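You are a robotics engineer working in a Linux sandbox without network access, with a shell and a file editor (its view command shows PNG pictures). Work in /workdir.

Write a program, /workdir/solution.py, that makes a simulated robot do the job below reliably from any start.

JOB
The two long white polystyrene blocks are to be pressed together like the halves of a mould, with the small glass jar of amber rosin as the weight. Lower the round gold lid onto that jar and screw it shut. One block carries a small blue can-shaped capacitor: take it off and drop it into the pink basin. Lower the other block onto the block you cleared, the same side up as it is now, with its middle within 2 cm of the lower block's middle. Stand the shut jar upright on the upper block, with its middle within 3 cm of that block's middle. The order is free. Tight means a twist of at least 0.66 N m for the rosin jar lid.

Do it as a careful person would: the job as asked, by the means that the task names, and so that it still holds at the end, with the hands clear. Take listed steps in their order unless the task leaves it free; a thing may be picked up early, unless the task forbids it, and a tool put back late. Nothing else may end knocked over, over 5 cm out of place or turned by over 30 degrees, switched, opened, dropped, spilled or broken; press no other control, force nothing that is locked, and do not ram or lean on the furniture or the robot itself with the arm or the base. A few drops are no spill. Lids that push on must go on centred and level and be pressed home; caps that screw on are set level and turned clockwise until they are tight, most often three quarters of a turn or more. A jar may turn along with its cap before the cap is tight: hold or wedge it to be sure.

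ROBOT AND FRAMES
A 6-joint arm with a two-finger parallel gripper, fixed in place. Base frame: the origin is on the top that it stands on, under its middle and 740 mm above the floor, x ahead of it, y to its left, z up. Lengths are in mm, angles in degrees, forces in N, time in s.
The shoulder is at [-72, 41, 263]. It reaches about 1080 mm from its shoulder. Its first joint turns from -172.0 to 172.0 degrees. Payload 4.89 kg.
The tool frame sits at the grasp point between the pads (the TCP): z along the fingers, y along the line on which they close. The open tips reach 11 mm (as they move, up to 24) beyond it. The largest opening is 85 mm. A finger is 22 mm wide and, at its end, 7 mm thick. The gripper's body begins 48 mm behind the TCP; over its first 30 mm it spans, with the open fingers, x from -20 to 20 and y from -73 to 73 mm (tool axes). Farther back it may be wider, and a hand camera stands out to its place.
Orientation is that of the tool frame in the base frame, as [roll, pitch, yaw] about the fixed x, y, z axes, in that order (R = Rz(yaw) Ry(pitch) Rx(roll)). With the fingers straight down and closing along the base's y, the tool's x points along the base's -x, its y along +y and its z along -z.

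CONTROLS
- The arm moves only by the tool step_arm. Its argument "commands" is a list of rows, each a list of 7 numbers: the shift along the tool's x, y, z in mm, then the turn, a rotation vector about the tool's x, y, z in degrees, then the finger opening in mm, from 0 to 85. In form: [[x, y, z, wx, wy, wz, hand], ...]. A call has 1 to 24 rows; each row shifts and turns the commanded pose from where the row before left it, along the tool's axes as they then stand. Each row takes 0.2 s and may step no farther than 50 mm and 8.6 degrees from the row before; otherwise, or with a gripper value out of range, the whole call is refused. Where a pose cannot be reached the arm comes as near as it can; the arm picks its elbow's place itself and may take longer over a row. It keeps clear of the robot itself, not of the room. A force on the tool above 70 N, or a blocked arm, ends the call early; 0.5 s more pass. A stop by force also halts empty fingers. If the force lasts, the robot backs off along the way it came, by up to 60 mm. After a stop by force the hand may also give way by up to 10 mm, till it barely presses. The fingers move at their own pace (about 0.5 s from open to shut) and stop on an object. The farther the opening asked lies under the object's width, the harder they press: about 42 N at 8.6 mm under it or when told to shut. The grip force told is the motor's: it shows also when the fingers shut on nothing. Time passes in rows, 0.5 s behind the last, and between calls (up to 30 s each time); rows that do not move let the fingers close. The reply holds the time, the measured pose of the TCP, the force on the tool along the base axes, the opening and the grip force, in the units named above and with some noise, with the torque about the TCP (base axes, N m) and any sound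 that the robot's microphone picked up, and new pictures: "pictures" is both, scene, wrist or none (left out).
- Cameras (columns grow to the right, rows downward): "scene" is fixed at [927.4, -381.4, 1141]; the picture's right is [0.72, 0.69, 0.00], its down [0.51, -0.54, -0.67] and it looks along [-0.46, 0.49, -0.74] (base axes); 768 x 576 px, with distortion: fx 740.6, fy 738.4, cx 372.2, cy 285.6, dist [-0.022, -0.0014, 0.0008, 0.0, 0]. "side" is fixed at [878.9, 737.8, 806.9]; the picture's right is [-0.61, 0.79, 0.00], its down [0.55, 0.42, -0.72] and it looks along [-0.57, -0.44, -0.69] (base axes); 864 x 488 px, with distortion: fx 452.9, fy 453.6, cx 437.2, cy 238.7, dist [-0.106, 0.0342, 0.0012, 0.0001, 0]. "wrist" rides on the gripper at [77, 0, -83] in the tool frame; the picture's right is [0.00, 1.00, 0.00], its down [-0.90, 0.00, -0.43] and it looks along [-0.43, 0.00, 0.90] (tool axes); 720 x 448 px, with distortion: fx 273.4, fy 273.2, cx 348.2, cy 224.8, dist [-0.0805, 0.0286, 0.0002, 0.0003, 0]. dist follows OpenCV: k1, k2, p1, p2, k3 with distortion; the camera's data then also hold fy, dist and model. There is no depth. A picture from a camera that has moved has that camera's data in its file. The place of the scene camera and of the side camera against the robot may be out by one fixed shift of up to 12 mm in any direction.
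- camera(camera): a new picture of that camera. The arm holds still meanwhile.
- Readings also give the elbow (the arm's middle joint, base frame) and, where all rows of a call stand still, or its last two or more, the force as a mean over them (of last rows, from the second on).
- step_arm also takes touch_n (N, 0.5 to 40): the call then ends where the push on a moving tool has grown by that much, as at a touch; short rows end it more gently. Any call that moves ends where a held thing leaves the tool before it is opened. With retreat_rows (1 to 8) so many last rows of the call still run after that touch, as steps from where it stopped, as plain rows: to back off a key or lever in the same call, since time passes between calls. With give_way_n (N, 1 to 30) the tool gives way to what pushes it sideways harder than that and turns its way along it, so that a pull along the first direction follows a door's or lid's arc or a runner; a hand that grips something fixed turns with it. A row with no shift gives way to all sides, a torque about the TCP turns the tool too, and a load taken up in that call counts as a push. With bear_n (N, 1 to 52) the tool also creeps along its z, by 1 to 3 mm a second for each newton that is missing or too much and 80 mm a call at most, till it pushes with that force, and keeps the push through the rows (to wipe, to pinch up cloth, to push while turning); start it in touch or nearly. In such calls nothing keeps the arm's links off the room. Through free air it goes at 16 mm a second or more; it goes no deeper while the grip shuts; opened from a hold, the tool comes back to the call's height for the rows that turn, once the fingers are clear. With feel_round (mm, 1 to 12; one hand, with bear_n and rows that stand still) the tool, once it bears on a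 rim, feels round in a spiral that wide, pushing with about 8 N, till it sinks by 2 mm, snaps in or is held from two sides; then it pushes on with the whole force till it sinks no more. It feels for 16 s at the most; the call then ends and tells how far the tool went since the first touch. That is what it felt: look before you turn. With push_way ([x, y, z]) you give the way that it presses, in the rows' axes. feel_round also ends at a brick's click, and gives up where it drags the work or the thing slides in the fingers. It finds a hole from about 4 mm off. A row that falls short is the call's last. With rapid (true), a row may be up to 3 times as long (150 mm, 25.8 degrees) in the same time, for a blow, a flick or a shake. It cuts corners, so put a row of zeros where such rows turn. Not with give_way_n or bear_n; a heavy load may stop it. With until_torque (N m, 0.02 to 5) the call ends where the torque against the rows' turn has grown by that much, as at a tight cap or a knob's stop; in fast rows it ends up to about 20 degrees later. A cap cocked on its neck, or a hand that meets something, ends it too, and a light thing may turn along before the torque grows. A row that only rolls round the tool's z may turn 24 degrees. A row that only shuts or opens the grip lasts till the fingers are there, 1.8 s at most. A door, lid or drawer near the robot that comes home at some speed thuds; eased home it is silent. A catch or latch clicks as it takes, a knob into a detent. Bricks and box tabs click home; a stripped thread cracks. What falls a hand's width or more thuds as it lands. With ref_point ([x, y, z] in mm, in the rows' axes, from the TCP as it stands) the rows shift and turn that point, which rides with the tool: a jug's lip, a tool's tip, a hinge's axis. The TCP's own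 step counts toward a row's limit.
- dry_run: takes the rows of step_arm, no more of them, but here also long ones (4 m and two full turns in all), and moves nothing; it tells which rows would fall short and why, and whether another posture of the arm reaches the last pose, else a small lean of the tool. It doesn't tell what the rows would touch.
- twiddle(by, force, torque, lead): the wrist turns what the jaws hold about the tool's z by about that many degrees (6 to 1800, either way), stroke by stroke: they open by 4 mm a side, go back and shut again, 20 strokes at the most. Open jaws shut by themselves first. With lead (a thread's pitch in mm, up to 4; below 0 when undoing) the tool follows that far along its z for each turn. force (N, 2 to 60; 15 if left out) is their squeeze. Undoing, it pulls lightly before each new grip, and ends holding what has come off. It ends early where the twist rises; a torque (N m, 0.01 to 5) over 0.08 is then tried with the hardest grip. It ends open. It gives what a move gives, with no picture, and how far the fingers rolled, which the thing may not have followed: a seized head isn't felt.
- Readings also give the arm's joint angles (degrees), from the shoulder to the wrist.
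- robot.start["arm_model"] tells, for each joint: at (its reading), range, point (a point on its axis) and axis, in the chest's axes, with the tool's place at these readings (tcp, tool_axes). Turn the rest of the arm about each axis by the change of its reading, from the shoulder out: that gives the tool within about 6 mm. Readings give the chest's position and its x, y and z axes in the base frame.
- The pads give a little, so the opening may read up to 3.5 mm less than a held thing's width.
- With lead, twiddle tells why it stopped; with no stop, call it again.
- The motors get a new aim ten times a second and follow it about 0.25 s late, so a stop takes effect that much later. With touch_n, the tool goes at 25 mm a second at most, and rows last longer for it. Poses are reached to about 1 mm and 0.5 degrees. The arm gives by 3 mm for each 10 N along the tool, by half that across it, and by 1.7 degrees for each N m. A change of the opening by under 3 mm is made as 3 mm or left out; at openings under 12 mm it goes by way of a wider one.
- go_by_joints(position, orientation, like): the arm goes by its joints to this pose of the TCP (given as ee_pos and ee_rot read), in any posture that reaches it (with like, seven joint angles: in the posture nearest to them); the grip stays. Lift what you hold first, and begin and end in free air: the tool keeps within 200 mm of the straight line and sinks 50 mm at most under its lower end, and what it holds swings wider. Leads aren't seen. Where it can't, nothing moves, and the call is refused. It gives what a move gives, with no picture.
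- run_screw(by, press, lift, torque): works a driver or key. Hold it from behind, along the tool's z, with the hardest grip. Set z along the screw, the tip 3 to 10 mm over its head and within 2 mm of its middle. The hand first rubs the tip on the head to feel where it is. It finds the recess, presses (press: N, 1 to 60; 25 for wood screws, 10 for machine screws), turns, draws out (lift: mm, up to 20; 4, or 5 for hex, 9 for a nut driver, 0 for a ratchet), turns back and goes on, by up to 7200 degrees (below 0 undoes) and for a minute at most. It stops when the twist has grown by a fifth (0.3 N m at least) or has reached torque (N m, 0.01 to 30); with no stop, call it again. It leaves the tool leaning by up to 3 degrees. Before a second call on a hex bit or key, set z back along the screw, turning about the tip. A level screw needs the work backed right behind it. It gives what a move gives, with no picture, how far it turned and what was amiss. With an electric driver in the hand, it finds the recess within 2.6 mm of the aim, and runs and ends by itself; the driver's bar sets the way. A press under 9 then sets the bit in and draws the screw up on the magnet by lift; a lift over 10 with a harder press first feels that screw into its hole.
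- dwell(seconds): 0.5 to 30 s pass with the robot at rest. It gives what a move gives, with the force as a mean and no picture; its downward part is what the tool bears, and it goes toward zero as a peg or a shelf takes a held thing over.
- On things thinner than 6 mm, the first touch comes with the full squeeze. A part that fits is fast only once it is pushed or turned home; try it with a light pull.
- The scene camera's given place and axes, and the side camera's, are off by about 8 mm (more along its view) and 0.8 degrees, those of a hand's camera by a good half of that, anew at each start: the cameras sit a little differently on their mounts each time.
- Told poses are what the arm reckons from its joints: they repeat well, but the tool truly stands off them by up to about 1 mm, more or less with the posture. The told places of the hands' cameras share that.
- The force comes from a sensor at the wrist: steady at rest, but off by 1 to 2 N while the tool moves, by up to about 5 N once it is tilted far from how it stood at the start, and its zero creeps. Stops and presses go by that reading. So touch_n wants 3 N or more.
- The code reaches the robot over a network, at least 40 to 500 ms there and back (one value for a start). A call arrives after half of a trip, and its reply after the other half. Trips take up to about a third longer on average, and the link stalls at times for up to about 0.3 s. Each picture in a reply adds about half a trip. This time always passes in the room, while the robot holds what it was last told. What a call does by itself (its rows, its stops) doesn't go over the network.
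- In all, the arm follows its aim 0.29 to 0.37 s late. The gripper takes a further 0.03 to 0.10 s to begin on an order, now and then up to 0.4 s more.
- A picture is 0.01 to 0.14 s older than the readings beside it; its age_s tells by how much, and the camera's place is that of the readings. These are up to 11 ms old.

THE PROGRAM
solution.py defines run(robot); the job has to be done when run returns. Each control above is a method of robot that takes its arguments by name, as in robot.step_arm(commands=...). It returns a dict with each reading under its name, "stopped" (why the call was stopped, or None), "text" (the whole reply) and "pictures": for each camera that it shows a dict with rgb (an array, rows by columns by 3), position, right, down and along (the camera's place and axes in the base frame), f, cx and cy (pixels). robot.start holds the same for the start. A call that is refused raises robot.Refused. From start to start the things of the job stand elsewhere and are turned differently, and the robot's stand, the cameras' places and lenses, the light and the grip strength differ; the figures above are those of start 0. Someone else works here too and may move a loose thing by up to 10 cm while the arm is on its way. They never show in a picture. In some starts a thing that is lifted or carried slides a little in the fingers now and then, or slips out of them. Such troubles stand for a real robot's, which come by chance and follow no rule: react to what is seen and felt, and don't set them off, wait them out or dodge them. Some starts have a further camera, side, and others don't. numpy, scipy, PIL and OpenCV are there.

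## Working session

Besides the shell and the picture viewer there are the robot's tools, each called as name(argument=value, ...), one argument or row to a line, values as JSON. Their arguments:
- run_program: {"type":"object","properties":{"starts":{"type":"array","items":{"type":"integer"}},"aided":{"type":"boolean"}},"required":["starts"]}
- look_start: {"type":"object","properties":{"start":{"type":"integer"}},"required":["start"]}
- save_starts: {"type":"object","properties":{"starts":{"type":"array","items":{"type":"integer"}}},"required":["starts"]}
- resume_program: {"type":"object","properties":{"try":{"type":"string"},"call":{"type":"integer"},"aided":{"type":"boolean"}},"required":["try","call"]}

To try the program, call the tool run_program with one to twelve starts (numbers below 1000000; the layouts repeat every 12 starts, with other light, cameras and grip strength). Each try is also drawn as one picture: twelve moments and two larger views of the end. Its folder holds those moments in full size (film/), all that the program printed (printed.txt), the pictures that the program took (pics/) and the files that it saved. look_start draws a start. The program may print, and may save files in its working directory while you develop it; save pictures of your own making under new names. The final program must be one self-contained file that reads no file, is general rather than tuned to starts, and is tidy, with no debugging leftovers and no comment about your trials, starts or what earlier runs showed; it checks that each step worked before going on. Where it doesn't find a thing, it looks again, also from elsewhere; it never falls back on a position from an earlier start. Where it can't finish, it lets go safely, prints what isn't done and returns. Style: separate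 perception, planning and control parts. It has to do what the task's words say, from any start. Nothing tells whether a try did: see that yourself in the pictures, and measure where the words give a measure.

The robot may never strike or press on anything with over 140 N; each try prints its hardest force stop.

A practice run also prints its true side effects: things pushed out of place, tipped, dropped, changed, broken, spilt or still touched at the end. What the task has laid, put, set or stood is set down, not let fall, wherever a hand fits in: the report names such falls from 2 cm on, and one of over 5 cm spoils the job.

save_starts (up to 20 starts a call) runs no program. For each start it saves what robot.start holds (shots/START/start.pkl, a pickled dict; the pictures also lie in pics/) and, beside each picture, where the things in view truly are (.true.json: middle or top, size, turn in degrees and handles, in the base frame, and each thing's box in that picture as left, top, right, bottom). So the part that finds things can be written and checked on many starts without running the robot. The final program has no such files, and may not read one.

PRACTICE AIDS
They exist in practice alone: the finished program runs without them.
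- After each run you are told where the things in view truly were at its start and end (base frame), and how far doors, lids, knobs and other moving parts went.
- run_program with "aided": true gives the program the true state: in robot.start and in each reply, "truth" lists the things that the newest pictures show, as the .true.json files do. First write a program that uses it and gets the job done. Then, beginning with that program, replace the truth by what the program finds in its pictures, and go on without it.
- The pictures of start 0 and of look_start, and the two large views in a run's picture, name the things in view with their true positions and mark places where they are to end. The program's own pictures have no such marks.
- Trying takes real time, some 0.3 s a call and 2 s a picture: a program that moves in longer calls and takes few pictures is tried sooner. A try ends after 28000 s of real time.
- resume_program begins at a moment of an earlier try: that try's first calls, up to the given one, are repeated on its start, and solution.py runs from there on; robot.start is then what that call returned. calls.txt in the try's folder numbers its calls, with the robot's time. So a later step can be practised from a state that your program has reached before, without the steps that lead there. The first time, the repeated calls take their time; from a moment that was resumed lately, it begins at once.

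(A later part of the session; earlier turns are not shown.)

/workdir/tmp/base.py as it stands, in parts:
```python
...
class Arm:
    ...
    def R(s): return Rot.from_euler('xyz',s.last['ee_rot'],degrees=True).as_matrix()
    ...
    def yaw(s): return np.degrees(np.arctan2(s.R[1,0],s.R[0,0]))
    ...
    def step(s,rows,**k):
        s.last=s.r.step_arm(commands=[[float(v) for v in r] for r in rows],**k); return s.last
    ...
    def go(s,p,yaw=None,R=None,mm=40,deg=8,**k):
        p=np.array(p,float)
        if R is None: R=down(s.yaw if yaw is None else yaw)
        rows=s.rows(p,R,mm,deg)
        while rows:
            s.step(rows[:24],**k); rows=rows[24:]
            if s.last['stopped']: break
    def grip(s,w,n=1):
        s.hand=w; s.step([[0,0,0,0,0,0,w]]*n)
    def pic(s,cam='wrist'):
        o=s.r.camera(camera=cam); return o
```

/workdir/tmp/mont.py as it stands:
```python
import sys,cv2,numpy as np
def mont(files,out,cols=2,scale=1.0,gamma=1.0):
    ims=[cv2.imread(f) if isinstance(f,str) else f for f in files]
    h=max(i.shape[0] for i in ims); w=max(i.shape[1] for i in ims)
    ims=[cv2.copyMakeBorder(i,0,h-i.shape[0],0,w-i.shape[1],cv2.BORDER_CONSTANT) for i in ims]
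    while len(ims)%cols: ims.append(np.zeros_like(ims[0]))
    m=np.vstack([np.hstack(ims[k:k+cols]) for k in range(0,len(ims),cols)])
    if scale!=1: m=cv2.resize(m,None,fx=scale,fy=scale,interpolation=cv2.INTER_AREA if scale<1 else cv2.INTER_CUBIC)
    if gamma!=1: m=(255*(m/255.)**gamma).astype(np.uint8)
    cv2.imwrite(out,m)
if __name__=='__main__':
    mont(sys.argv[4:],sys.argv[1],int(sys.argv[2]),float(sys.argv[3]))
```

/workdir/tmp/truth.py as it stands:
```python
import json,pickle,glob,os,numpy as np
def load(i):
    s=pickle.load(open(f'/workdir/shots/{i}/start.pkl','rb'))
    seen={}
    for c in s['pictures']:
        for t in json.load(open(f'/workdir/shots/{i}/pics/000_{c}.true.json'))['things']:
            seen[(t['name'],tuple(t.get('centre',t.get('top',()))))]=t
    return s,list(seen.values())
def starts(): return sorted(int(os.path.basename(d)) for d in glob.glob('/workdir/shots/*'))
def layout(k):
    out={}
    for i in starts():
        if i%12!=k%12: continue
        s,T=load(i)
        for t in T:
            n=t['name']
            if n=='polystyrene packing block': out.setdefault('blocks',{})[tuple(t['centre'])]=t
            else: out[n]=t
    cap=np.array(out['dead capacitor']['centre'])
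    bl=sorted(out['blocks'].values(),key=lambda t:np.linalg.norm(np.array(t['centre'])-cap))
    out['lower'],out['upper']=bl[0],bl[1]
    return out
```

resume_program(
  try="005_start4",
  call=31,
  aided=true,
)

```text
start 4: the program ran to its end; ended at 109 s after 37 calls; force stops 0; side effects: none; picture: runs/010_start4/film.png
truly, at the start (base frame, mm): rosin jar middle [469.0, 533.0, 21.0], turned -53.0 degrees; dead capacitor middle [368.0, 368.0, 108.0], turned -135.0 degrees; scrap basin middle [392.0, -24.0, 52.0], turned -135.0 degrees; polystyrene packing block middle [276.0, 286.0, 45.0], turned -135.0 degrees; polystyrene packing block middle [368.0, 368.0, 45.0], turned -135.0 degrees
truly, at the end (base frame, mm): rosin jar middle [469.0, 534.0, 21.0], turned -122.0 degrees; dead capacitor middle [368.0, 368.0, 108.0], turned -135.0 degrees; scrap basin middle [392.0, -24.0, 52.0], turned -135.0 degrees; polystyrene packing block middle [276.0, 286.0, 45.0], turned -135.0 degrees; polystyrene packing block middle [368.0, 368.0, 45.0], turned -135.0 degrees; rosin jar lid middle [469.0, 534.0, 39.0], turned 119.0 degrees; memory stick middle [483.0, 250.0, 35.0], turned -135.0 degrees; usb hub middle [463.0, 230.0, 9.0], turned -135.0 degrees; reversing camera lead middle [747.0, 347.0, 4.0]; up arrow key middle [788.0, 369.0, 14.0], slid to -0.0 (shut 0.0, open 1.0); enter key middle [798.0, 381.0, 14.0], slid to -0.0 (shut 0.0, open 1.0); slash key middle [789.0, 360.0, 14.0], slid to -0.0 (shut 0.0, open 1.0); forward arrow key middle [799.0, 371.0, 14.0], slid to -0.0 (shut 0.0, open 1.0); close bracket key middle [791.0, 350.0, 14.0], slid to -0.0 (shut 0.0, open 1.0); quote key middle [800.0, 362.0, 14.0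], slid to -0.0 (shut 0.0, open 1.0); back arrow key middle [810.0, 373.0, 14.0], slid to -0.0 (shut 0.0, open 1.0)
truly, parts that move: up arrow key slides from 0 (shut) to 1 (open) mm: -0 at the start, -0 to -0 on the way, -0 at the end; enter key slides from 0 (shut) to 1 (open) mm: -0 at the start, -0 to -0 on the way, -0 at the end; slash key slides from 0 (shut) to 1 (open) mm: -0 at the start, -0 to -0 on the way, -0 at the end; forward arrow key slides from 0 (shut) to 1 (open) mm: -0 at the start, -0 to -0 on the way, -0 at the end; close bracket key slides from 0 (shut) to 1 (open) mm: -0 at the start, -0 to -0 on the way, -0 at the end; quote key slides from 0 (shut) to 1 (open) mm: -0 at the start, -0 to -0 on the way, -0 at the end; back arrow key slides from 0 (shut) to 1 (open) mm: -0 at the start, -0 to -0 on the way, -0 at the end
free [469.0, 533.0, 55.6] [-0.3, 0.7, -1.6] [-0.09, -0.03, 0.01] op 56.8 40.9 -34.4 
([([469.0, 533.0, 21.0], -89.0, 0), ([469.0, 533.0, 39.0], 166.0, 0)], -105.0)
above [469.3, 532.8, 80.0] [-0.3, 0.6, -0.5] [-0.07, -0.04, 0.01] op 31.6 0.1 -108.9 
touch [469.3, 533.2, 66.8] [-0.2, 0.3, 0.9] [-0.03, 0.0, 0.01] op 32.0 0.1 -109.0 stopped in row 9: the force on the tool changed by
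bear [470.1, 534.3, 65.8] [-10.3, -8.7, 53.2] [-0.45, 0.35, -0.02] op 31.6 14.4 -108.9 
press [470.9, 535.2, 64.6] [-5.1, -5.3, 49.8] [-0.4, 0.22, -0.02] op 36.0 13.5 -108.8 
press [471.1, 535.4, 64.5] [-5.4, -5.7, 53.5] [-0.41, 0.24, -0.02] op 36.4 15.1 -108.8 
turn [472.3, 536.3, 64.1] [-3.2, -2.8, 50.2] [-0.16, -0.06, 0.44] op 36.4 14.1 -85.5 
([([472.0, 536.0, 20.0], -97.0, 0), ([472.0, 536.0, 39.0], 145.0, 0)], -118.0)
press [472.8, 536.8, 63.8] [-4.0, -3.7, 56.1] [-0.15, 0.05, 0.02] op 37.2 17.0 -84.6 
press [472.8, 536.9, 63.7] [-4.9, -4.0, 58.6] [-0.17, 0.0, 0.0] op 37.2 18.4 -84.6 
turn [474.6, 538.9, 60.9] [2.9, 4.4, 49.8] [0.01, -0.21, 0.21] op 39.6 21.2 -61.0 
([([473.0, 537.0, 20.0], -100.0, 0), ([473.0, 537.0, 39.0], 141.0, 0)], -119.0)
press [471.1, 535.5, 39.7] [3.0, 2.9, 13.0] [0.01, -0.04, 0.03] op 65.2 10.7 -61.0 
press [470.7, 534.8, 34.2] [0.9, 3.7, 10.1] [-0.1, -0.13, 0.02] op 69.2 6.8 -61.0 
turn [469.8, 534.4, 34.1] [0.9, 2.0, 8.4] [-0.1, -0.01, 0.05] op 69.2 7.3 -37.0 
([([467.0, 533.0, 21.0], -102.0, 0), ([467.0, 533.0, 39.0], 138.0, 0)], -120.0)
press [470.0, 534.2, 31.7] [-1.2, 0.0, 10.6] [-0.04, -0.06, 0.01] op 70.8 5.7 -37.0 
press [470.1, 534.3, 28.6] [2.0, 0.5, 10.1] [0.01, 0.0, 0.01] op 73.2 3.2 -37.0 
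turn [469.6, 534.9, 27.4] [-1.5, 0.3, 9.6] [0.04, -0.14, 0.1] op 74.0 2.9 -12.9 
([([468.0, 534.0, 20.0], -109.0, 0), ([468.0, 534.0, 39.0], 132.0, 0)], -119.0)
press [469.5, 534.5, 24.9] [-0.2, 1.5, 9.7] [0.04, -0.1, 0.02] op 76.0 1.1 -12.7 
press [469.5, 534.3, 22.2] [0.6, 1.1, 9.9] [0.01, -0.02, 0.0] op 78.8 0.2 -12.7 
turn [469.9, 534.5, 21.7] [-0.9, 0.2, 9.6] [0.02, -0.07, 0.11] op 82.8 1.9 10.9 
([([469.0, 534.0, 20.0], -122.0, 0), ([469.0, 534.0, 39.0], 119.0, 0)], -119.0)
([([469.0, 534.0, 21.0], -122.0, 0), ([469.0, 534.0, 39.0], 119.0, 0)], -119.0)
```

```bash
cd /workdir; cat tmp/base.py > solution.py; cat >> solution.py <<'E'
def run(robot):
    a=Arm(robot); a.hand=0
    def still(n=3,**k): a.step([[0,0,0,0,0,0,a.hand]]*n,**k)
    def tr():
        t=[t for t in a.pic()['truth'] if 'rosin' in t['name']]; 
        return [(q['centre'],q['yaw'],q['tilt']) for q in t], (t[1]['yaw']-t[0]['yaw']+180)%360-180 if len(t)==2 else None
    def sh(tag):
        l=a.last; print(tag,l['ee_pos'],l['contact_force'],l['torque'],'op',l['opening'],l['grasp_force'],l['joint angles'][-1],(l['stopped'] or '')[:50])
    a.step([[0,0,-3,0,0,0,0]]*2); still(); sh('free')
    a.go(a.p+[0,0,50]); a.go([630,347,105],315); a.go([630,347,70]); a.go([630,347,50],mm=2,touch_n=4); sh('set')
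    still(6,bear_n=25)
    for d in (2,2,-2,-2):
        a.step([[0,d,0,0,0,0,0]]*5,bear_n=25); sh('drag')
    a.step([[0,0,-5,0,0,0,0]]*3); still(); a.go(a.p+[0,0,50]); a.go([500,510,105]); a.go([500,510,65]); a.go([500,510,50],mm=2,touch_n=4); sh('set')
    a.grip(70,3); a.go(a.p+[0,0,30]); t=tr(); c=t[0][0][0][:2]; print(t)
    for dz in (9,11,12.5):
        W=46
        a.grip(W,3); a.go([*c,80],-30); still(); sh('above')
        a.go([*c,55],mm=2,touch_n=4); sh('touch')
        still(12,bear_n=30); sh('bear')
        rows=[[0,0,0,0,0,0,43],[0,0,dz/2,0,0,4,40],[0,0,dz/2,0,0,8,37],[0,0,0,0,0,8,34],[0,0,0,0,0,8,31],[0,0,0,0,0,8,28]]
        a.step(rows); a.hand=28; sh('turn')
        a.step([[0,0,-10,0,0,0,28]]*4); t=tr(); c=t[0][0][0][:2]; print(t)
E
```

```text
(no output)
```

resume_program(
  try="005_start4",
  call=31,
  aided=true,
)

```text
start 4: the program ran to its end; ended at 126 s after 44 calls; force stops 0; side effects: none; picture: runs/011_start4/film.png
truly, at the start (base frame, mm): rosin jar middle [469.0, 533.0, 21.0], turned -53.0 degrees; dead capacitor middle [368.0, 368.0, 108.0], turned -135.0 degrees; scrap basin middle [392.0, -24.0, 52.0], turned -135.0 degrees; polystyrene packing block middle [276.0, 286.0, 45.0], turned -135.0 degrees; polystyrene packing block middle [368.0, 368.0, 45.0], turned -135.0 degrees
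truly, at the end (base frame, mm): rosin jar middle [516.0, 523.0, 21.0], turned -101.0 degrees; dead capacitor middle [368.0, 368.0, 108.0], turned -135.0 degrees; scrap basin middle [392.0, -24.0, 52.0], turned -135.0 degrees; polystyrene packing block middle [276.0, 286.0, 45.0], turned -135.0 degrees; polystyrene packing block middle [368.0, 368.0, 45.0], turned -135.0 degrees; rosin jar lid middle [516.0, 523.0, 39.0], turned 140.0 degrees; memory stick middle [483.0, 250.0, 35.0], turned -135.0 degrees; usb hub middle [463.0, 230.0, 9.0], turned -135.0 degrees; reversing camera lead middle [747.0, 347.0, 4.0]; up arrow key middle [788.0, 369.0, 14.0], slid to -0.0 (shut 0.0, open 1.0); enter key middle [798.0, 381.0, 14.0], slid to -0.0 (shut 0.0, open 1.0); slash key middle [789.0, 360.0, 14.0], slid to -0.0 (shut 0.0, open 1.0); forward arrow key middle [799.0, 371.0, 14.0], slid to -0.0 (shut 0.0, open 1.0); close bracket key middle [791.0, 350.0, 14.0], slid to -0.0 (shut 0.0, open 1.0); quote key middle [800.0, 362.0, 14.0], slid to -0.0 (shut 0.0, open 1.0); back arrow key middle [810.0, 373.0, 14.0], slid to -0.0 (shut 0.0, open 1.0)
truly, parts that move: up arrow key slides from 0 (shut) to 1 (open) mm: -0 at the start, -0 to -0 on the way, -0 at the end; enter key slides from 0 (shut) to 1 (open) mm: -0 at the start, -0 to -0 on the way, -0 at the end; slash key slides from 0 (shut) to 1 (open) mm: -0 at the start, -0 to -0 on the way, -0 at the end; forward arrow key slides from 0 (shut) to 1 (open) mm: -0 at the start, -0 to -0 on the way, -0 at the end; close bracket key slides from 0 (shut) to 1 (open) mm: -0 at the start, -0 to -0 on the way, -0 at the end; quote key slides from 0 (shut) to 1 (open) mm: -0 at the start, -0 to -0 on the way, -0 at the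 end; back arrow key slides from 0 (shut) to 1 (open) mm: -0 at the start, -0 to -0 on the way, -0 at the end; equals key slides from 0 (shut) to 1 (open) mm: -0 at the start, -0 to -0 on the way, -0 at the end
free [469.0, 533.0, 55.6] [-0.3, 0.7, -1.6] [-0.09, -0.03, 0.01] op 56.8 40.9 -34.4 
set [629.9, 347.1, 54.5] [-0.1, -0.5, -0.2] [0.05, 0.04, 0.03] op 56.8 40.7 -115.1 stopped in row 11: the force on the tool changed b
drag [626.9, 343.7, 54.4] [6.2, 6.9, 23.1] [-0.08, 0.19, -0.02] op 56.8 40.5 -115.3 
drag [620.1, 335.6, 54.3] [5.6, 7.4, 23.5] [-0.13, 0.16, -0.03] op 56.8 40.6 -115.8 
drag [623.2, 338.3, 54.3] [-8.0, -6.5, 25.5] [-0.09, 0.06, 0.03] op 56.8 40.7 -115.5 
drag [630.3, 345.9, 54.2] [-5.2, -4.8, 22.4] [-0.13, 0.09, 0.01] op 56.8 40.1 -115.1 
set [500.5, 509.9, 54.2] [0.1, -0.1, 0.4] [0.0, 0.01, 0.0] op 56.8 40.6 -97.1 stopped in row 8: the force on the tool changed by
([([500.0, 510.0, 21.0], -30.0, 0), ([500.0, 510.0, 39.0], -135.0, 0)], -105.0)
above [499.9, 509.7, 79.3] [0.0, -0.2, -0.1] [0.04, 0.01, 0.01] op 45.6 0.0 -112.1 
touch [500.0, 510.0, 65.0] [-0.3, -0.2, 1.2] [0.02, -0.05, 0.01] op 46.0 0.2 -112.3 stopped in row 10: the force on the tool changed b
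bear [500.8, 510.5, 64.6] [-5.3, -3.9, 29.9] [-0.14, 0.18, 0.02] op 45.2 10.0 -112.3 
turn [503.9, 512.2, 65.9] [-3.1, -1.5, 50.4] [-0.23, 0.12, 0.16] op 28.8 17.0 -76.8 
([([505.0, 514.0, 21.0], -48.0, 0), ([505.0, 514.0, 39.0], -164.0, 0)], -116.0)
above [505.0, 513.9, 80.4] [-0.4, 0.1, -0.7] [0.0, -0.06, 0.0] op 46.0 0.0 -112.2 
touch [504.9, 514.0, 64.9] [-0.4, 0.1, 0.8] [-0.03, -0.02, 0.0] op 46.0 0.2 -112.2 stopped in row 10: the force on the tool changed b
bear [505.7, 514.8, 64.2] [-6.1, -4.0, 28.8] [-0.16, 0.11, 0.0] op 45.2 10.6 -112.2 
turn [509.2, 516.4, 65.9] [-2.0, -4.4, 53.6] [-0.21, 0.25, 0.25] op 29.2 17.5 -76.9 
([([510.0, 519.0, 21.0], -73.0, 0), ([510.0, 519.0, 39.0], 170.0, 0)], -117.0)
above [510.2, 518.7, 80.1] [-0.2, 0.3, 0.2] [-0.05, -0.02, -0.01] op 46.0 0.0 -112.1 
touch [510.0, 518.8, 64.7] [-0.4, -0.2, 1.2] [0.01, -0.03, 0.01] op 46.0 0.0 -111.9 stopped in row 11: the force on the tool changed b
bear [510.6, 519.5, 64.3] [-5.6, -4.0, 30.0] [-0.17, 0.18, 0.0] op 45.2 10.6 -111.9 
turn [514.7, 521.4, 65.8] [-2.9, -5.3, 56.3] [-0.26, 0.32, 0.37] op 28.4 16.5 -77.0 
([([516.0, 523.0, 21.0], -101.0, 0), ([516.0, 523.0, 39.0], 140.0, 0)], -119.0)
```

```bash
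cd /workdir; cat tmp/base.py > solution.py; cat >> solution.py <<'E'
def run(robot):
    a=Arm(robot); a.hand=0
    def still(n=3,**k): a.step([[0,0,0,0,0,0,a.hand]]*n,**k)
    def tr():
        t=[t for t in a.pic()['truth'] if 'rosin' in t['name']]; 
        return [(q['centre'],q['yaw'],q['tilt']) for q in t], (t[1]['yaw']-t[0]['yaw']+180)%360-180 if len(t)==2 else None
    def sh(tag):
        l=a.last; print(tag,l['ee_pos'],l['contact_force'],l['torque'],'op',l['opening'],l['grasp_force'],l['joint angles'][-1],(l['stopped'] or '')[:70])
    for F in (5,32,32,32,32,32,32,32,32,32):
        if F==5 or a.last['contact_force'][2]<25: still(5,bear_n=F)
        a.step([[0,0,0,0,0,3,0]]*4,bear_n=F); sh('run'); print(tr()[1])
    a.step([[0,0,-4,0,0,0,0]]*4); still()
    a.grip(70,3); a.go(a.p+[0,0,30]); t=tr(); c=t[0][0][0][:2]; print(t)
    for dz,T in ((13,.66),(16,.72),(18,.78),(20,.84)):
        W=47
        a.grip(W,3); a.go([*c,80],-30); still()
        a.go([*c,55],mm=2,touch_n=4)
        still(8,bear_n=30); sh('bear')
        rows=[[0,0,dz/3,0,0,0,44],[0,0,dz/3,0,0,3,41],[0,0,dz/3,0,0,8,38],[0,0,0,0,0,8,35],[0,0,0,0,0,8,32],[0,0,0,0,0,8,29],[0,0,0,0,0,8,26]]
        a.step(rows,until_torque=T); a.hand=a.last['opening']; sh('turn')
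        a.step([[0,0,-10,0,0,0,a.hand]]*4); t=tr(); c=t[0][0][0][:2]; print(t)
E
```

```text
(no output)
```

resume_program(
  try="005_start4",
  call=22,
  aided=true,
)

```text
start 4: the program ran to its end; ended at 125 s after 59 calls; force stops 2, the hardest at 76 N; side effects: none; picture: runs/012_start4/film.png
truly, at the start (base frame, mm): rosin jar middle [469.0, 533.0, 21.0], turned -53.0 degrees; dead capacitor middle [368.0, 368.0, 108.0], turned -135.0 degrees; scrap basin middle [392.0, -24.0, 52.0], turned -135.0 degrees; polystyrene packing block middle [276.0, 286.0, 45.0], turned -135.0 degrees; polystyrene packing block middle [368.0, 368.0, 45.0], turned -135.0 degrees
truly, at the end (base frame, mm): rosin jar middle [485.0, 547.0, 21.0], turned -135.0 degrees; dead capacitor middle [368.0, 368.0, 108.0], turned -135.0 degrees; scrap basin middle [392.0, -24.0, 52.0], turned -135.0 degrees; polystyrene packing block middle [276.0, 286.0, 45.0], turned -135.0 degrees; polystyrene packing block middle [368.0, 368.0, 45.0], turned -135.0 degrees; rosin jar lid middle [485.0, 547.0, 39.0], turned 101.0 degrees; memory stick middle [483.0, 250.0, 35.0], turned -135.0 degrees; usb hub middle [463.0, 230.0, 9.0], turned -135.0 degrees; reversing camera lead middle [747.0, 347.0, 4.0]; up arrow key middle [788.0, 369.0, 14.0], slid to -0.0 (shut 0.0, open 1.0); enter key middle [798.0, 381.0, 14.0], slid to -0.0 (shut 0.0, open 1.0); slash key middle [789.0, 360.0, 14.0], slid to -0.0 (shut 0.0, open 1.0); forward arrow key middle [799.0, 371.0, 14.0], slid to -0.0 (shut 0.0, open 1.0); close bracket key middle [791.0, 350.0, 14.0], slid to -0.0 (shut 0.0, open 1.0); quote key middle [800.0, 362.0, 14.0], slid to -0.0 (shut 0.0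, open 1.0); back arrow key middle [810.0, 373.0, 14.0], slid to -0.0 (shut 0.0, open 1.0)
truly, parts that move: up arrow key slides from 0 (shut) to 1 (open) mm: -0 at the start, -0 to -0 on the way, -0 at the end; enter key slides from 0 (shut) to 1 (open) mm: -0 at the start, -0 to -0 on the way, -0 at the end; slash key slides from 0 (shut) to 1 (open) mm: -0 at the start, -0 to -0 on the way, -0 at the end; forward arrow key slides from 0 (shut) to 1 (open) mm: -0 at the start, -0 to -0 on the way, -0 at the end; close bracket key slides from 0 (shut) to 1 (open) mm: -0 at the start, -0 to -0 on the way, -0 at the end; quote key slides from 0 (shut) to 1 (open) mm: -0 at the start, -0 to -0 on the way, -0 at the end; back arrow key slides from 0 (shut) to 1 (open) mm: -0 at the start, -0 to -0 on the way, -0 at the end; del key slides from 0 (shut) to 1 (open) mm: -0 at the start, -0 to -0 on the way, -0 at the end
run [469.4, 533.0, 55.2] [1.7, -0.3, 3.7] [-0.15, 0.07, 0.06] op 56.8 40.6 -142.2 
-27.0
run [470.0, 533.7, 54.8] [-3.9, -5.6, 30.3] [-0.44, 0.09, 0.06] op 56.8 40.7 -130.4 
-37.0
run [470.3, 534.0, 54.6] [-5.9, -3.6, 30.8] [-0.44, 0.06, 0.06] op 56.8 41.2 -118.3 
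-50.0
run [470.3, 534.4, 54.6] [-2.2, -4.3, 31.9] [-0.24, 0.26, 0.06] op 56.8 40.7 -106.1 
-62.0
run [470.6, 534.6, 54.4] [-4.3, -2.3, 32.2] [-0.26, 0.22, 0.07] op 56.8 41.0 -94.4 
-73.0
run [470.8, 534.8, 54.3] [-1.6, -3.9, 30.4] [-0.17, 0.27, 0.06] op 56.8 41.1 -82.5 
-84.0
run [470.7, 534.8, 54.1] [-0.2, -1.6, 31.0] [-0.27, 0.31, 0.06] op 56.8 40.6 -70.5 
-96.0
run [470.8, 534.8, 53.9] [-1.6, -0.5, 31.3] [-0.07, 0.45, 0.19] op 56.8 41.0 -58.7 
-107.0
run [471.3, 535.2, 53.8] [0.0, -1.7, 30.6] [-0.13, 0.1, 0.31] op 56.8 40.7 -46.8 
-111.0
run [471.4, 535.2, 53.7] [0.4, -0.7, 31.2] [-0.1, 0.1, 0.31] op 56.8 40.1 -34.7 
-112.0
([([469.0, 533.0, 21.0], -83.0, 0), ([469.0, 533.0, 39.0], 165.0, 0)], -112.0)
bear [470.6, 534.8, 64.0] [-2.8, -1.5, 31.4] [-0.28, 0.19, 0.0] op 45.2 7.9 -108.7 
turn [472.5, 536.2, 66.2] [-1.4, -0.6, 7.4] [-0.04, 0.11, -0.07] op 31.6 1.1 -88.6 stopped in row 5: the torque grew by the amount asked; the commanded p
([([471.0, 536.0, 21.0], -93.0, 0), ([471.0, 536.0, 39.0], 146.0, 0)], -121.0)
bear [472.7, 538.1, 63.7] [-4.0, -1.8, 32.4] [-0.27, 0.25, -0.01] op 45.6 8.5 -108.8 
turn [476.7, 539.7, 66.3] [-0.9, -0.6, 7.4] [-0.1, 0.08, 0.08] op 31.6 0.7 -90.0 stopped in row 5: the torque grew by the amount asked; the commanded p
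([([476.0, 539.0, 21.0], -109.0, 0), ([476.0, 539.0, 39.0], 129.0, 0)], -122.0)
bear [476.4, 540.2, 64.1] [-6.1, -4.5, 30.7] [-0.24, 0.12, -0.01] op 46.4 11.3 -108.6 
turn [480.0, 542.5, 66.3] [-1.9, -0.7, 7.9] [-0.03, 0.02, -0.06] op 32.0 0.6 -95.7 stopped in row 5: the force on the tool passed its limit at 74 N (the 
([([480.0, 543.0, 21.0], -122.0, 0), ([480.0, 543.0, 39.0], 116.0, 0)], -122.0)
bear [480.1, 543.4, 64.2] [-5.1, -4.2, 28.8] [-0.23, 0.18, -0.01] op 46.4 11.1 -109.0 
turn [484.5, 546.3, 66.5] [-2.7, -2.1, 10.6] [0.12, -0.21, 0.0] op 29.6 4.0 -93.7 stopped in row 5: the force on the tool passed its limit at 76 N (the 
([([485.0, 547.0, 21.0], -135.0, 0), ([485.0, 547.0, 39.0], 101.0, 0)], -124.0)
```

```bash
cd /workdir; cat > tmp/cam.py <<'E'
import numpy as np,cv2
def proj(c,P):
    P=np.asarray(P,float)-np.asarray(c['position'])
    z=P@np.asarray(c['along']); x=P@np.asarray(c['right'])/z; y=P@np.asarray(c['down'])/z
    k1,k2,p1,p2,k3=c['dist']; r2=x*x+y*y; g=1+r2*(k1+r2*(k2+r2*k3))
    return np.stack([c['f']*(x*g+2*p1*x*y+p2*(r2+2*x*x))+c['cx'],c['fy']*(y*g+p1*(r2+2*y*y)+2*p2*x*y)+c['cy']],-1)
E
python3 -c "
import sys; sys.path.insert(0,'tmp')
from truth import *; from cam import *; from mont import mont
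ims=[]
for k in range(12):
    L=layout(k); s,_=load(k); c=np.array(L['lower']['centre'][:2]); a=np.radians(L['lower']['yaw']+180); R=np.array([[np.cos(a),-np.sin(a)],[np.sin(a),np.cos(a)]])
    u,v=np.meshgrid(np.arange(-450,400,2.),np.arange(200,-300,-2.))
    P=np.stack([u,v],-1)@R.T+c; P=np.dstack([P,np.full(u.shape,5.)])
    cam=s['pictures']['scene']; m=proj(cam,P).astype(np.float32)
    im=cv2.remap(cam['rgb'][...,::-1].copy(),m[...,0],m[...,1],cv2.INTER_LINEAR)
    d=np.hypot(P[...,0]-60,P[...,1]); im[abs(d-926)<1.5]=(0,0,255); im[abs(d-850)<1.5]=(0,255,255)
    cv2.circle(im,(350,125),15,(0,255,0),1); cv2.putText(im,str(k),(5,20),0,.7,(255,255,255),2)
    ims.append(im)
mont(ims,'tmp/a.png',3,1.1,.8)
"
```

```text
(no output)
```

View /workdir/tmp/a.png

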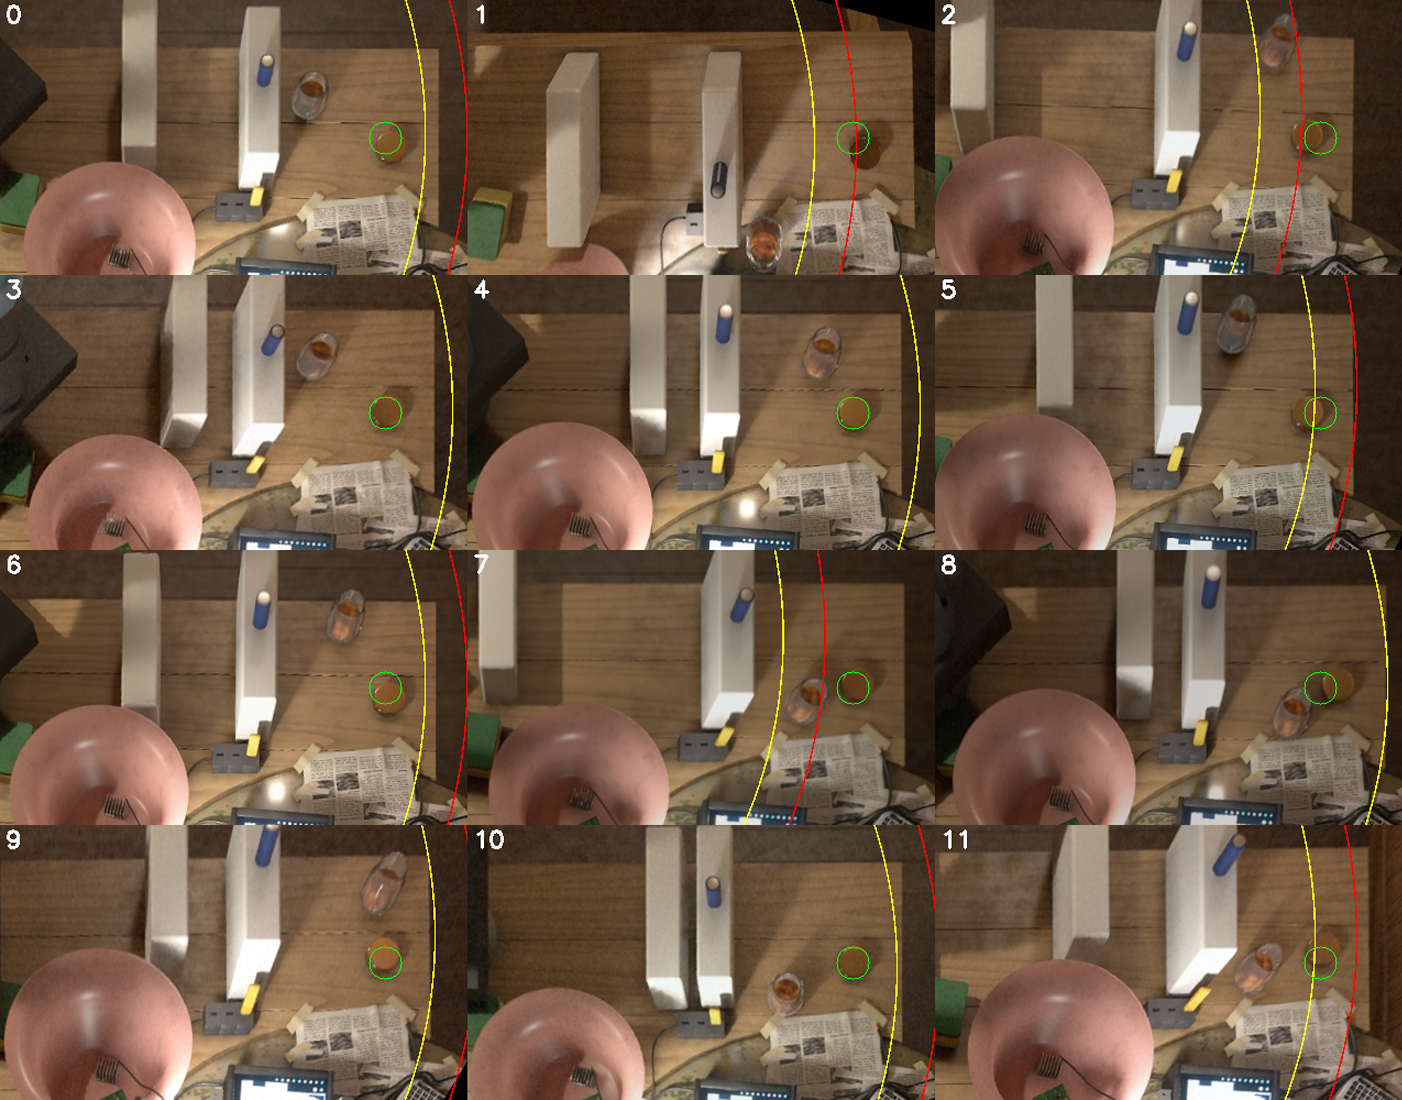

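```bash
cd /workdir
python3 -c "
import sys; sys.path.insert(0,'tmp')
from truth import *; from cam import *; from mont import mont
from scipy.spatial.transform import Rotation as Rot
print({tuple(np.round(load(i)[0]['arm_model']['point'][0])) for i in starts()})
ims=[]
for k,cn,ax in ((5,'scene',0),(2,'scene',0),(4,'side',1),(10,'scene',1)):
    s,_=load(k); cam=s['pictures'][cn]; R=Rot.from_euler('xyz',s['ee_rot'],degrees=True).as_matrix()
    u,v=np.meshgrid(np.arange(-140,140,.7),np.arange(-220,40,.7))
    P=np.zeros(u.shape+(3,)); P[...,ax]=u; P[...,2]=v
    m=proj(cam,P@R.T+s['ee_pos']).astype(np.float32)
    im=cv2.remap(cam['rgb'][...,::-1].copy(),m[...,0],m[...,1],cv2.INTER_CUBIC); im=(255*(im/255.)**.55).astype(np.uint8)
    im[(abs((u+25)%50-25)<.35)|(abs((v+25)%50-25)<.35)]=(0,200,0)
    ims.append(im)
mont(ims,'tmp/a.png',4,1)
"
```

```text
{(np.float64(60.0), np.float64(0.0), np.float64(0.0))}
```

View /workdir/tmp/a.png

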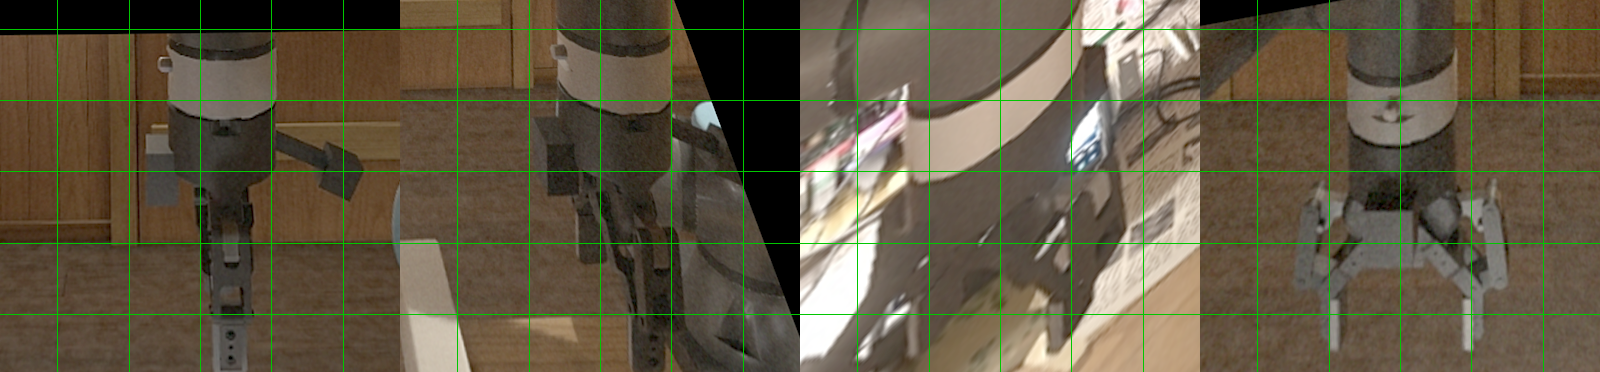

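```bash
cd /workdir; mkdir -p src
cat > tmp/ctl0.py <<'E'
import math, pickle
from dataclasses import dataclass, replace
import numpy as np
from scipy.spatial.transform import Rotation
def wrap(a): return (a+180)%360-180
def direction(a): return np.array([math.cos(math.radians(a)),math.sin(math.radians(a))])
@dataclass(frozen=True)
class Pose:
    xy: np.ndarray
    z: float
    heading: float
    lean: float=0.
    @property
    def point(s): return np.array([*s.xy,s.z],float)
    @property
    def axes(s): return Rotation.from_euler('ZXY',[s.heading,180,s.lean],degrees=True).as_matrix()
def turn1(pose):
    w=(pose.point-242*pose.axes[:,2])[:2]-[60,0]
    return math.degrees(math.atan2(w[1],w[0])-math.asin(133.5/np.hypot(*w)))
def roll(pose): return wrap(turn1(pose)+180-pose.heading)
class Arm:
    def __init__(s,robot): s.robot=robot; s.state=robot.start; s.hand=85
    @property
    def axes(s): return Rotation.from_euler('xyz',s.state['ee_rot'],degrees=True).as_matrix()
    @property
    def pose(s):
        R=s.axes; h=math.degrees(math.atan2(R[0,1],-R[1,1])); p=s.state['ee_pos']
        return Pose(np.array(p[:2]),p[2],h,math.degrees(math.asin(R[:2,2]@direction(h))))
    def move(s,g,mm=45):
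        a=s.pose; turn=(turn1(g)-turn1(a))-(roll(g)-s.state['joint angles'][-1]); turn+=wrap(g.heading-a.heading-turn)
        n=int(max(1,math.ceil(np.linalg.norm(g.point-a.point)/mm),math.ceil(math.hypot(turn,g.lean-a.lean)/8)))
        p,R=a.point,s.axes; rows=[]
        for t in np.arange(1,n+1)/n:
            q=Pose(a.xy+t*(g.xy-a.xy),a.z+t*(g.z-a.z),a.heading+t*turn,a.lean+t*(g.lean-a.lean))
            rows.append([*map(float,R.T@(q.point-p)),*map(float,Rotation.from_matrix(R.T@q.axes).as_rotvec(degrees=True)),s.hand]); p,R=q.point,q.axes
        for i in range(0,n,24): s.state=s.robot.step_arm(commands=rows[i:i+24])
E
python3 - <<'E'
import sys; sys.path.insert(0,'/workdir/tmp')
from truth import *
tab={}
for k in range(12):
    L=layout(k); tab[tuple(L['rosin jar']['centre'][:2])]=(L['lower']['centre'][:2],L['lower']['yaw'],L['upper']['centre'][:2],L['scrap basin']['centre'][:2])
src=open('/workdir/tmp/ctl0.py').read()+f"\nTAB={tab!r}\n"+'''
def run(robot):
    a=Arm(robot); log=[]
    T=robot.start['truth']; j=[t for t in T if t['name']=='rosin jar']; b=[t['centre'][:2] for t in T if 'block' in t['name']]
    jar=min(TAB,key=lambda k:(np.hypot(*(np.array(k)-j[0]['centre'][:2])) if j else 0)+min(np.hypot(*(np.array(TAB[k][2])-q)) for q in b))
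    low,yaw,up,basin=[np.array(v) for v in TAB[jar]]; jar=np.array(jar); h=float(yaw)
    lid=low-250*direction(h)+50*direction(h+90)
    def snap(tag,p):
        a.move(p); o=robot.camera(camera='wrist'); log.append((tag,{k:a.state[k] for k in('ee_pos','ee_rot','opening')},o['pictures']['wrist'],o['truth']))
    snap('over0',Pose(low,340,h))
    snap('over90',Pose(low,340,h+90))
    snap('cap90',Pose(low,215,h+90))
    snap('cap270',Pose(low,215,h-90))
    snap('upper',Pose(up,230,h-90))
    a.move(Pose(up,280,h-90))
    snap('basin',Pose(basin,280,h-90))
    snap('far',Pose(low-70*direction(h),240,h))
    r=np.hypot(*(jar-[60,0]))
    if r<830: snap('jar',Pose(jar+77*direction(h+180)*0-77*direction(h+90),165,h+90))
    else: snap('jar',Pose(jar+77*direction(h),165,h+165))
    r=np.hypot(*(lid-[60,0])); p=lid+direction(h)*max(0,r-860)
    a.move(Pose(p,165,h)); snap('lid',Pose(p,110,h))
    pickle.dump(log,open('log.pkl','wb'))
'''
open('/workdir/solution.py','w').write(src)
E
```

```text
(no output)
```

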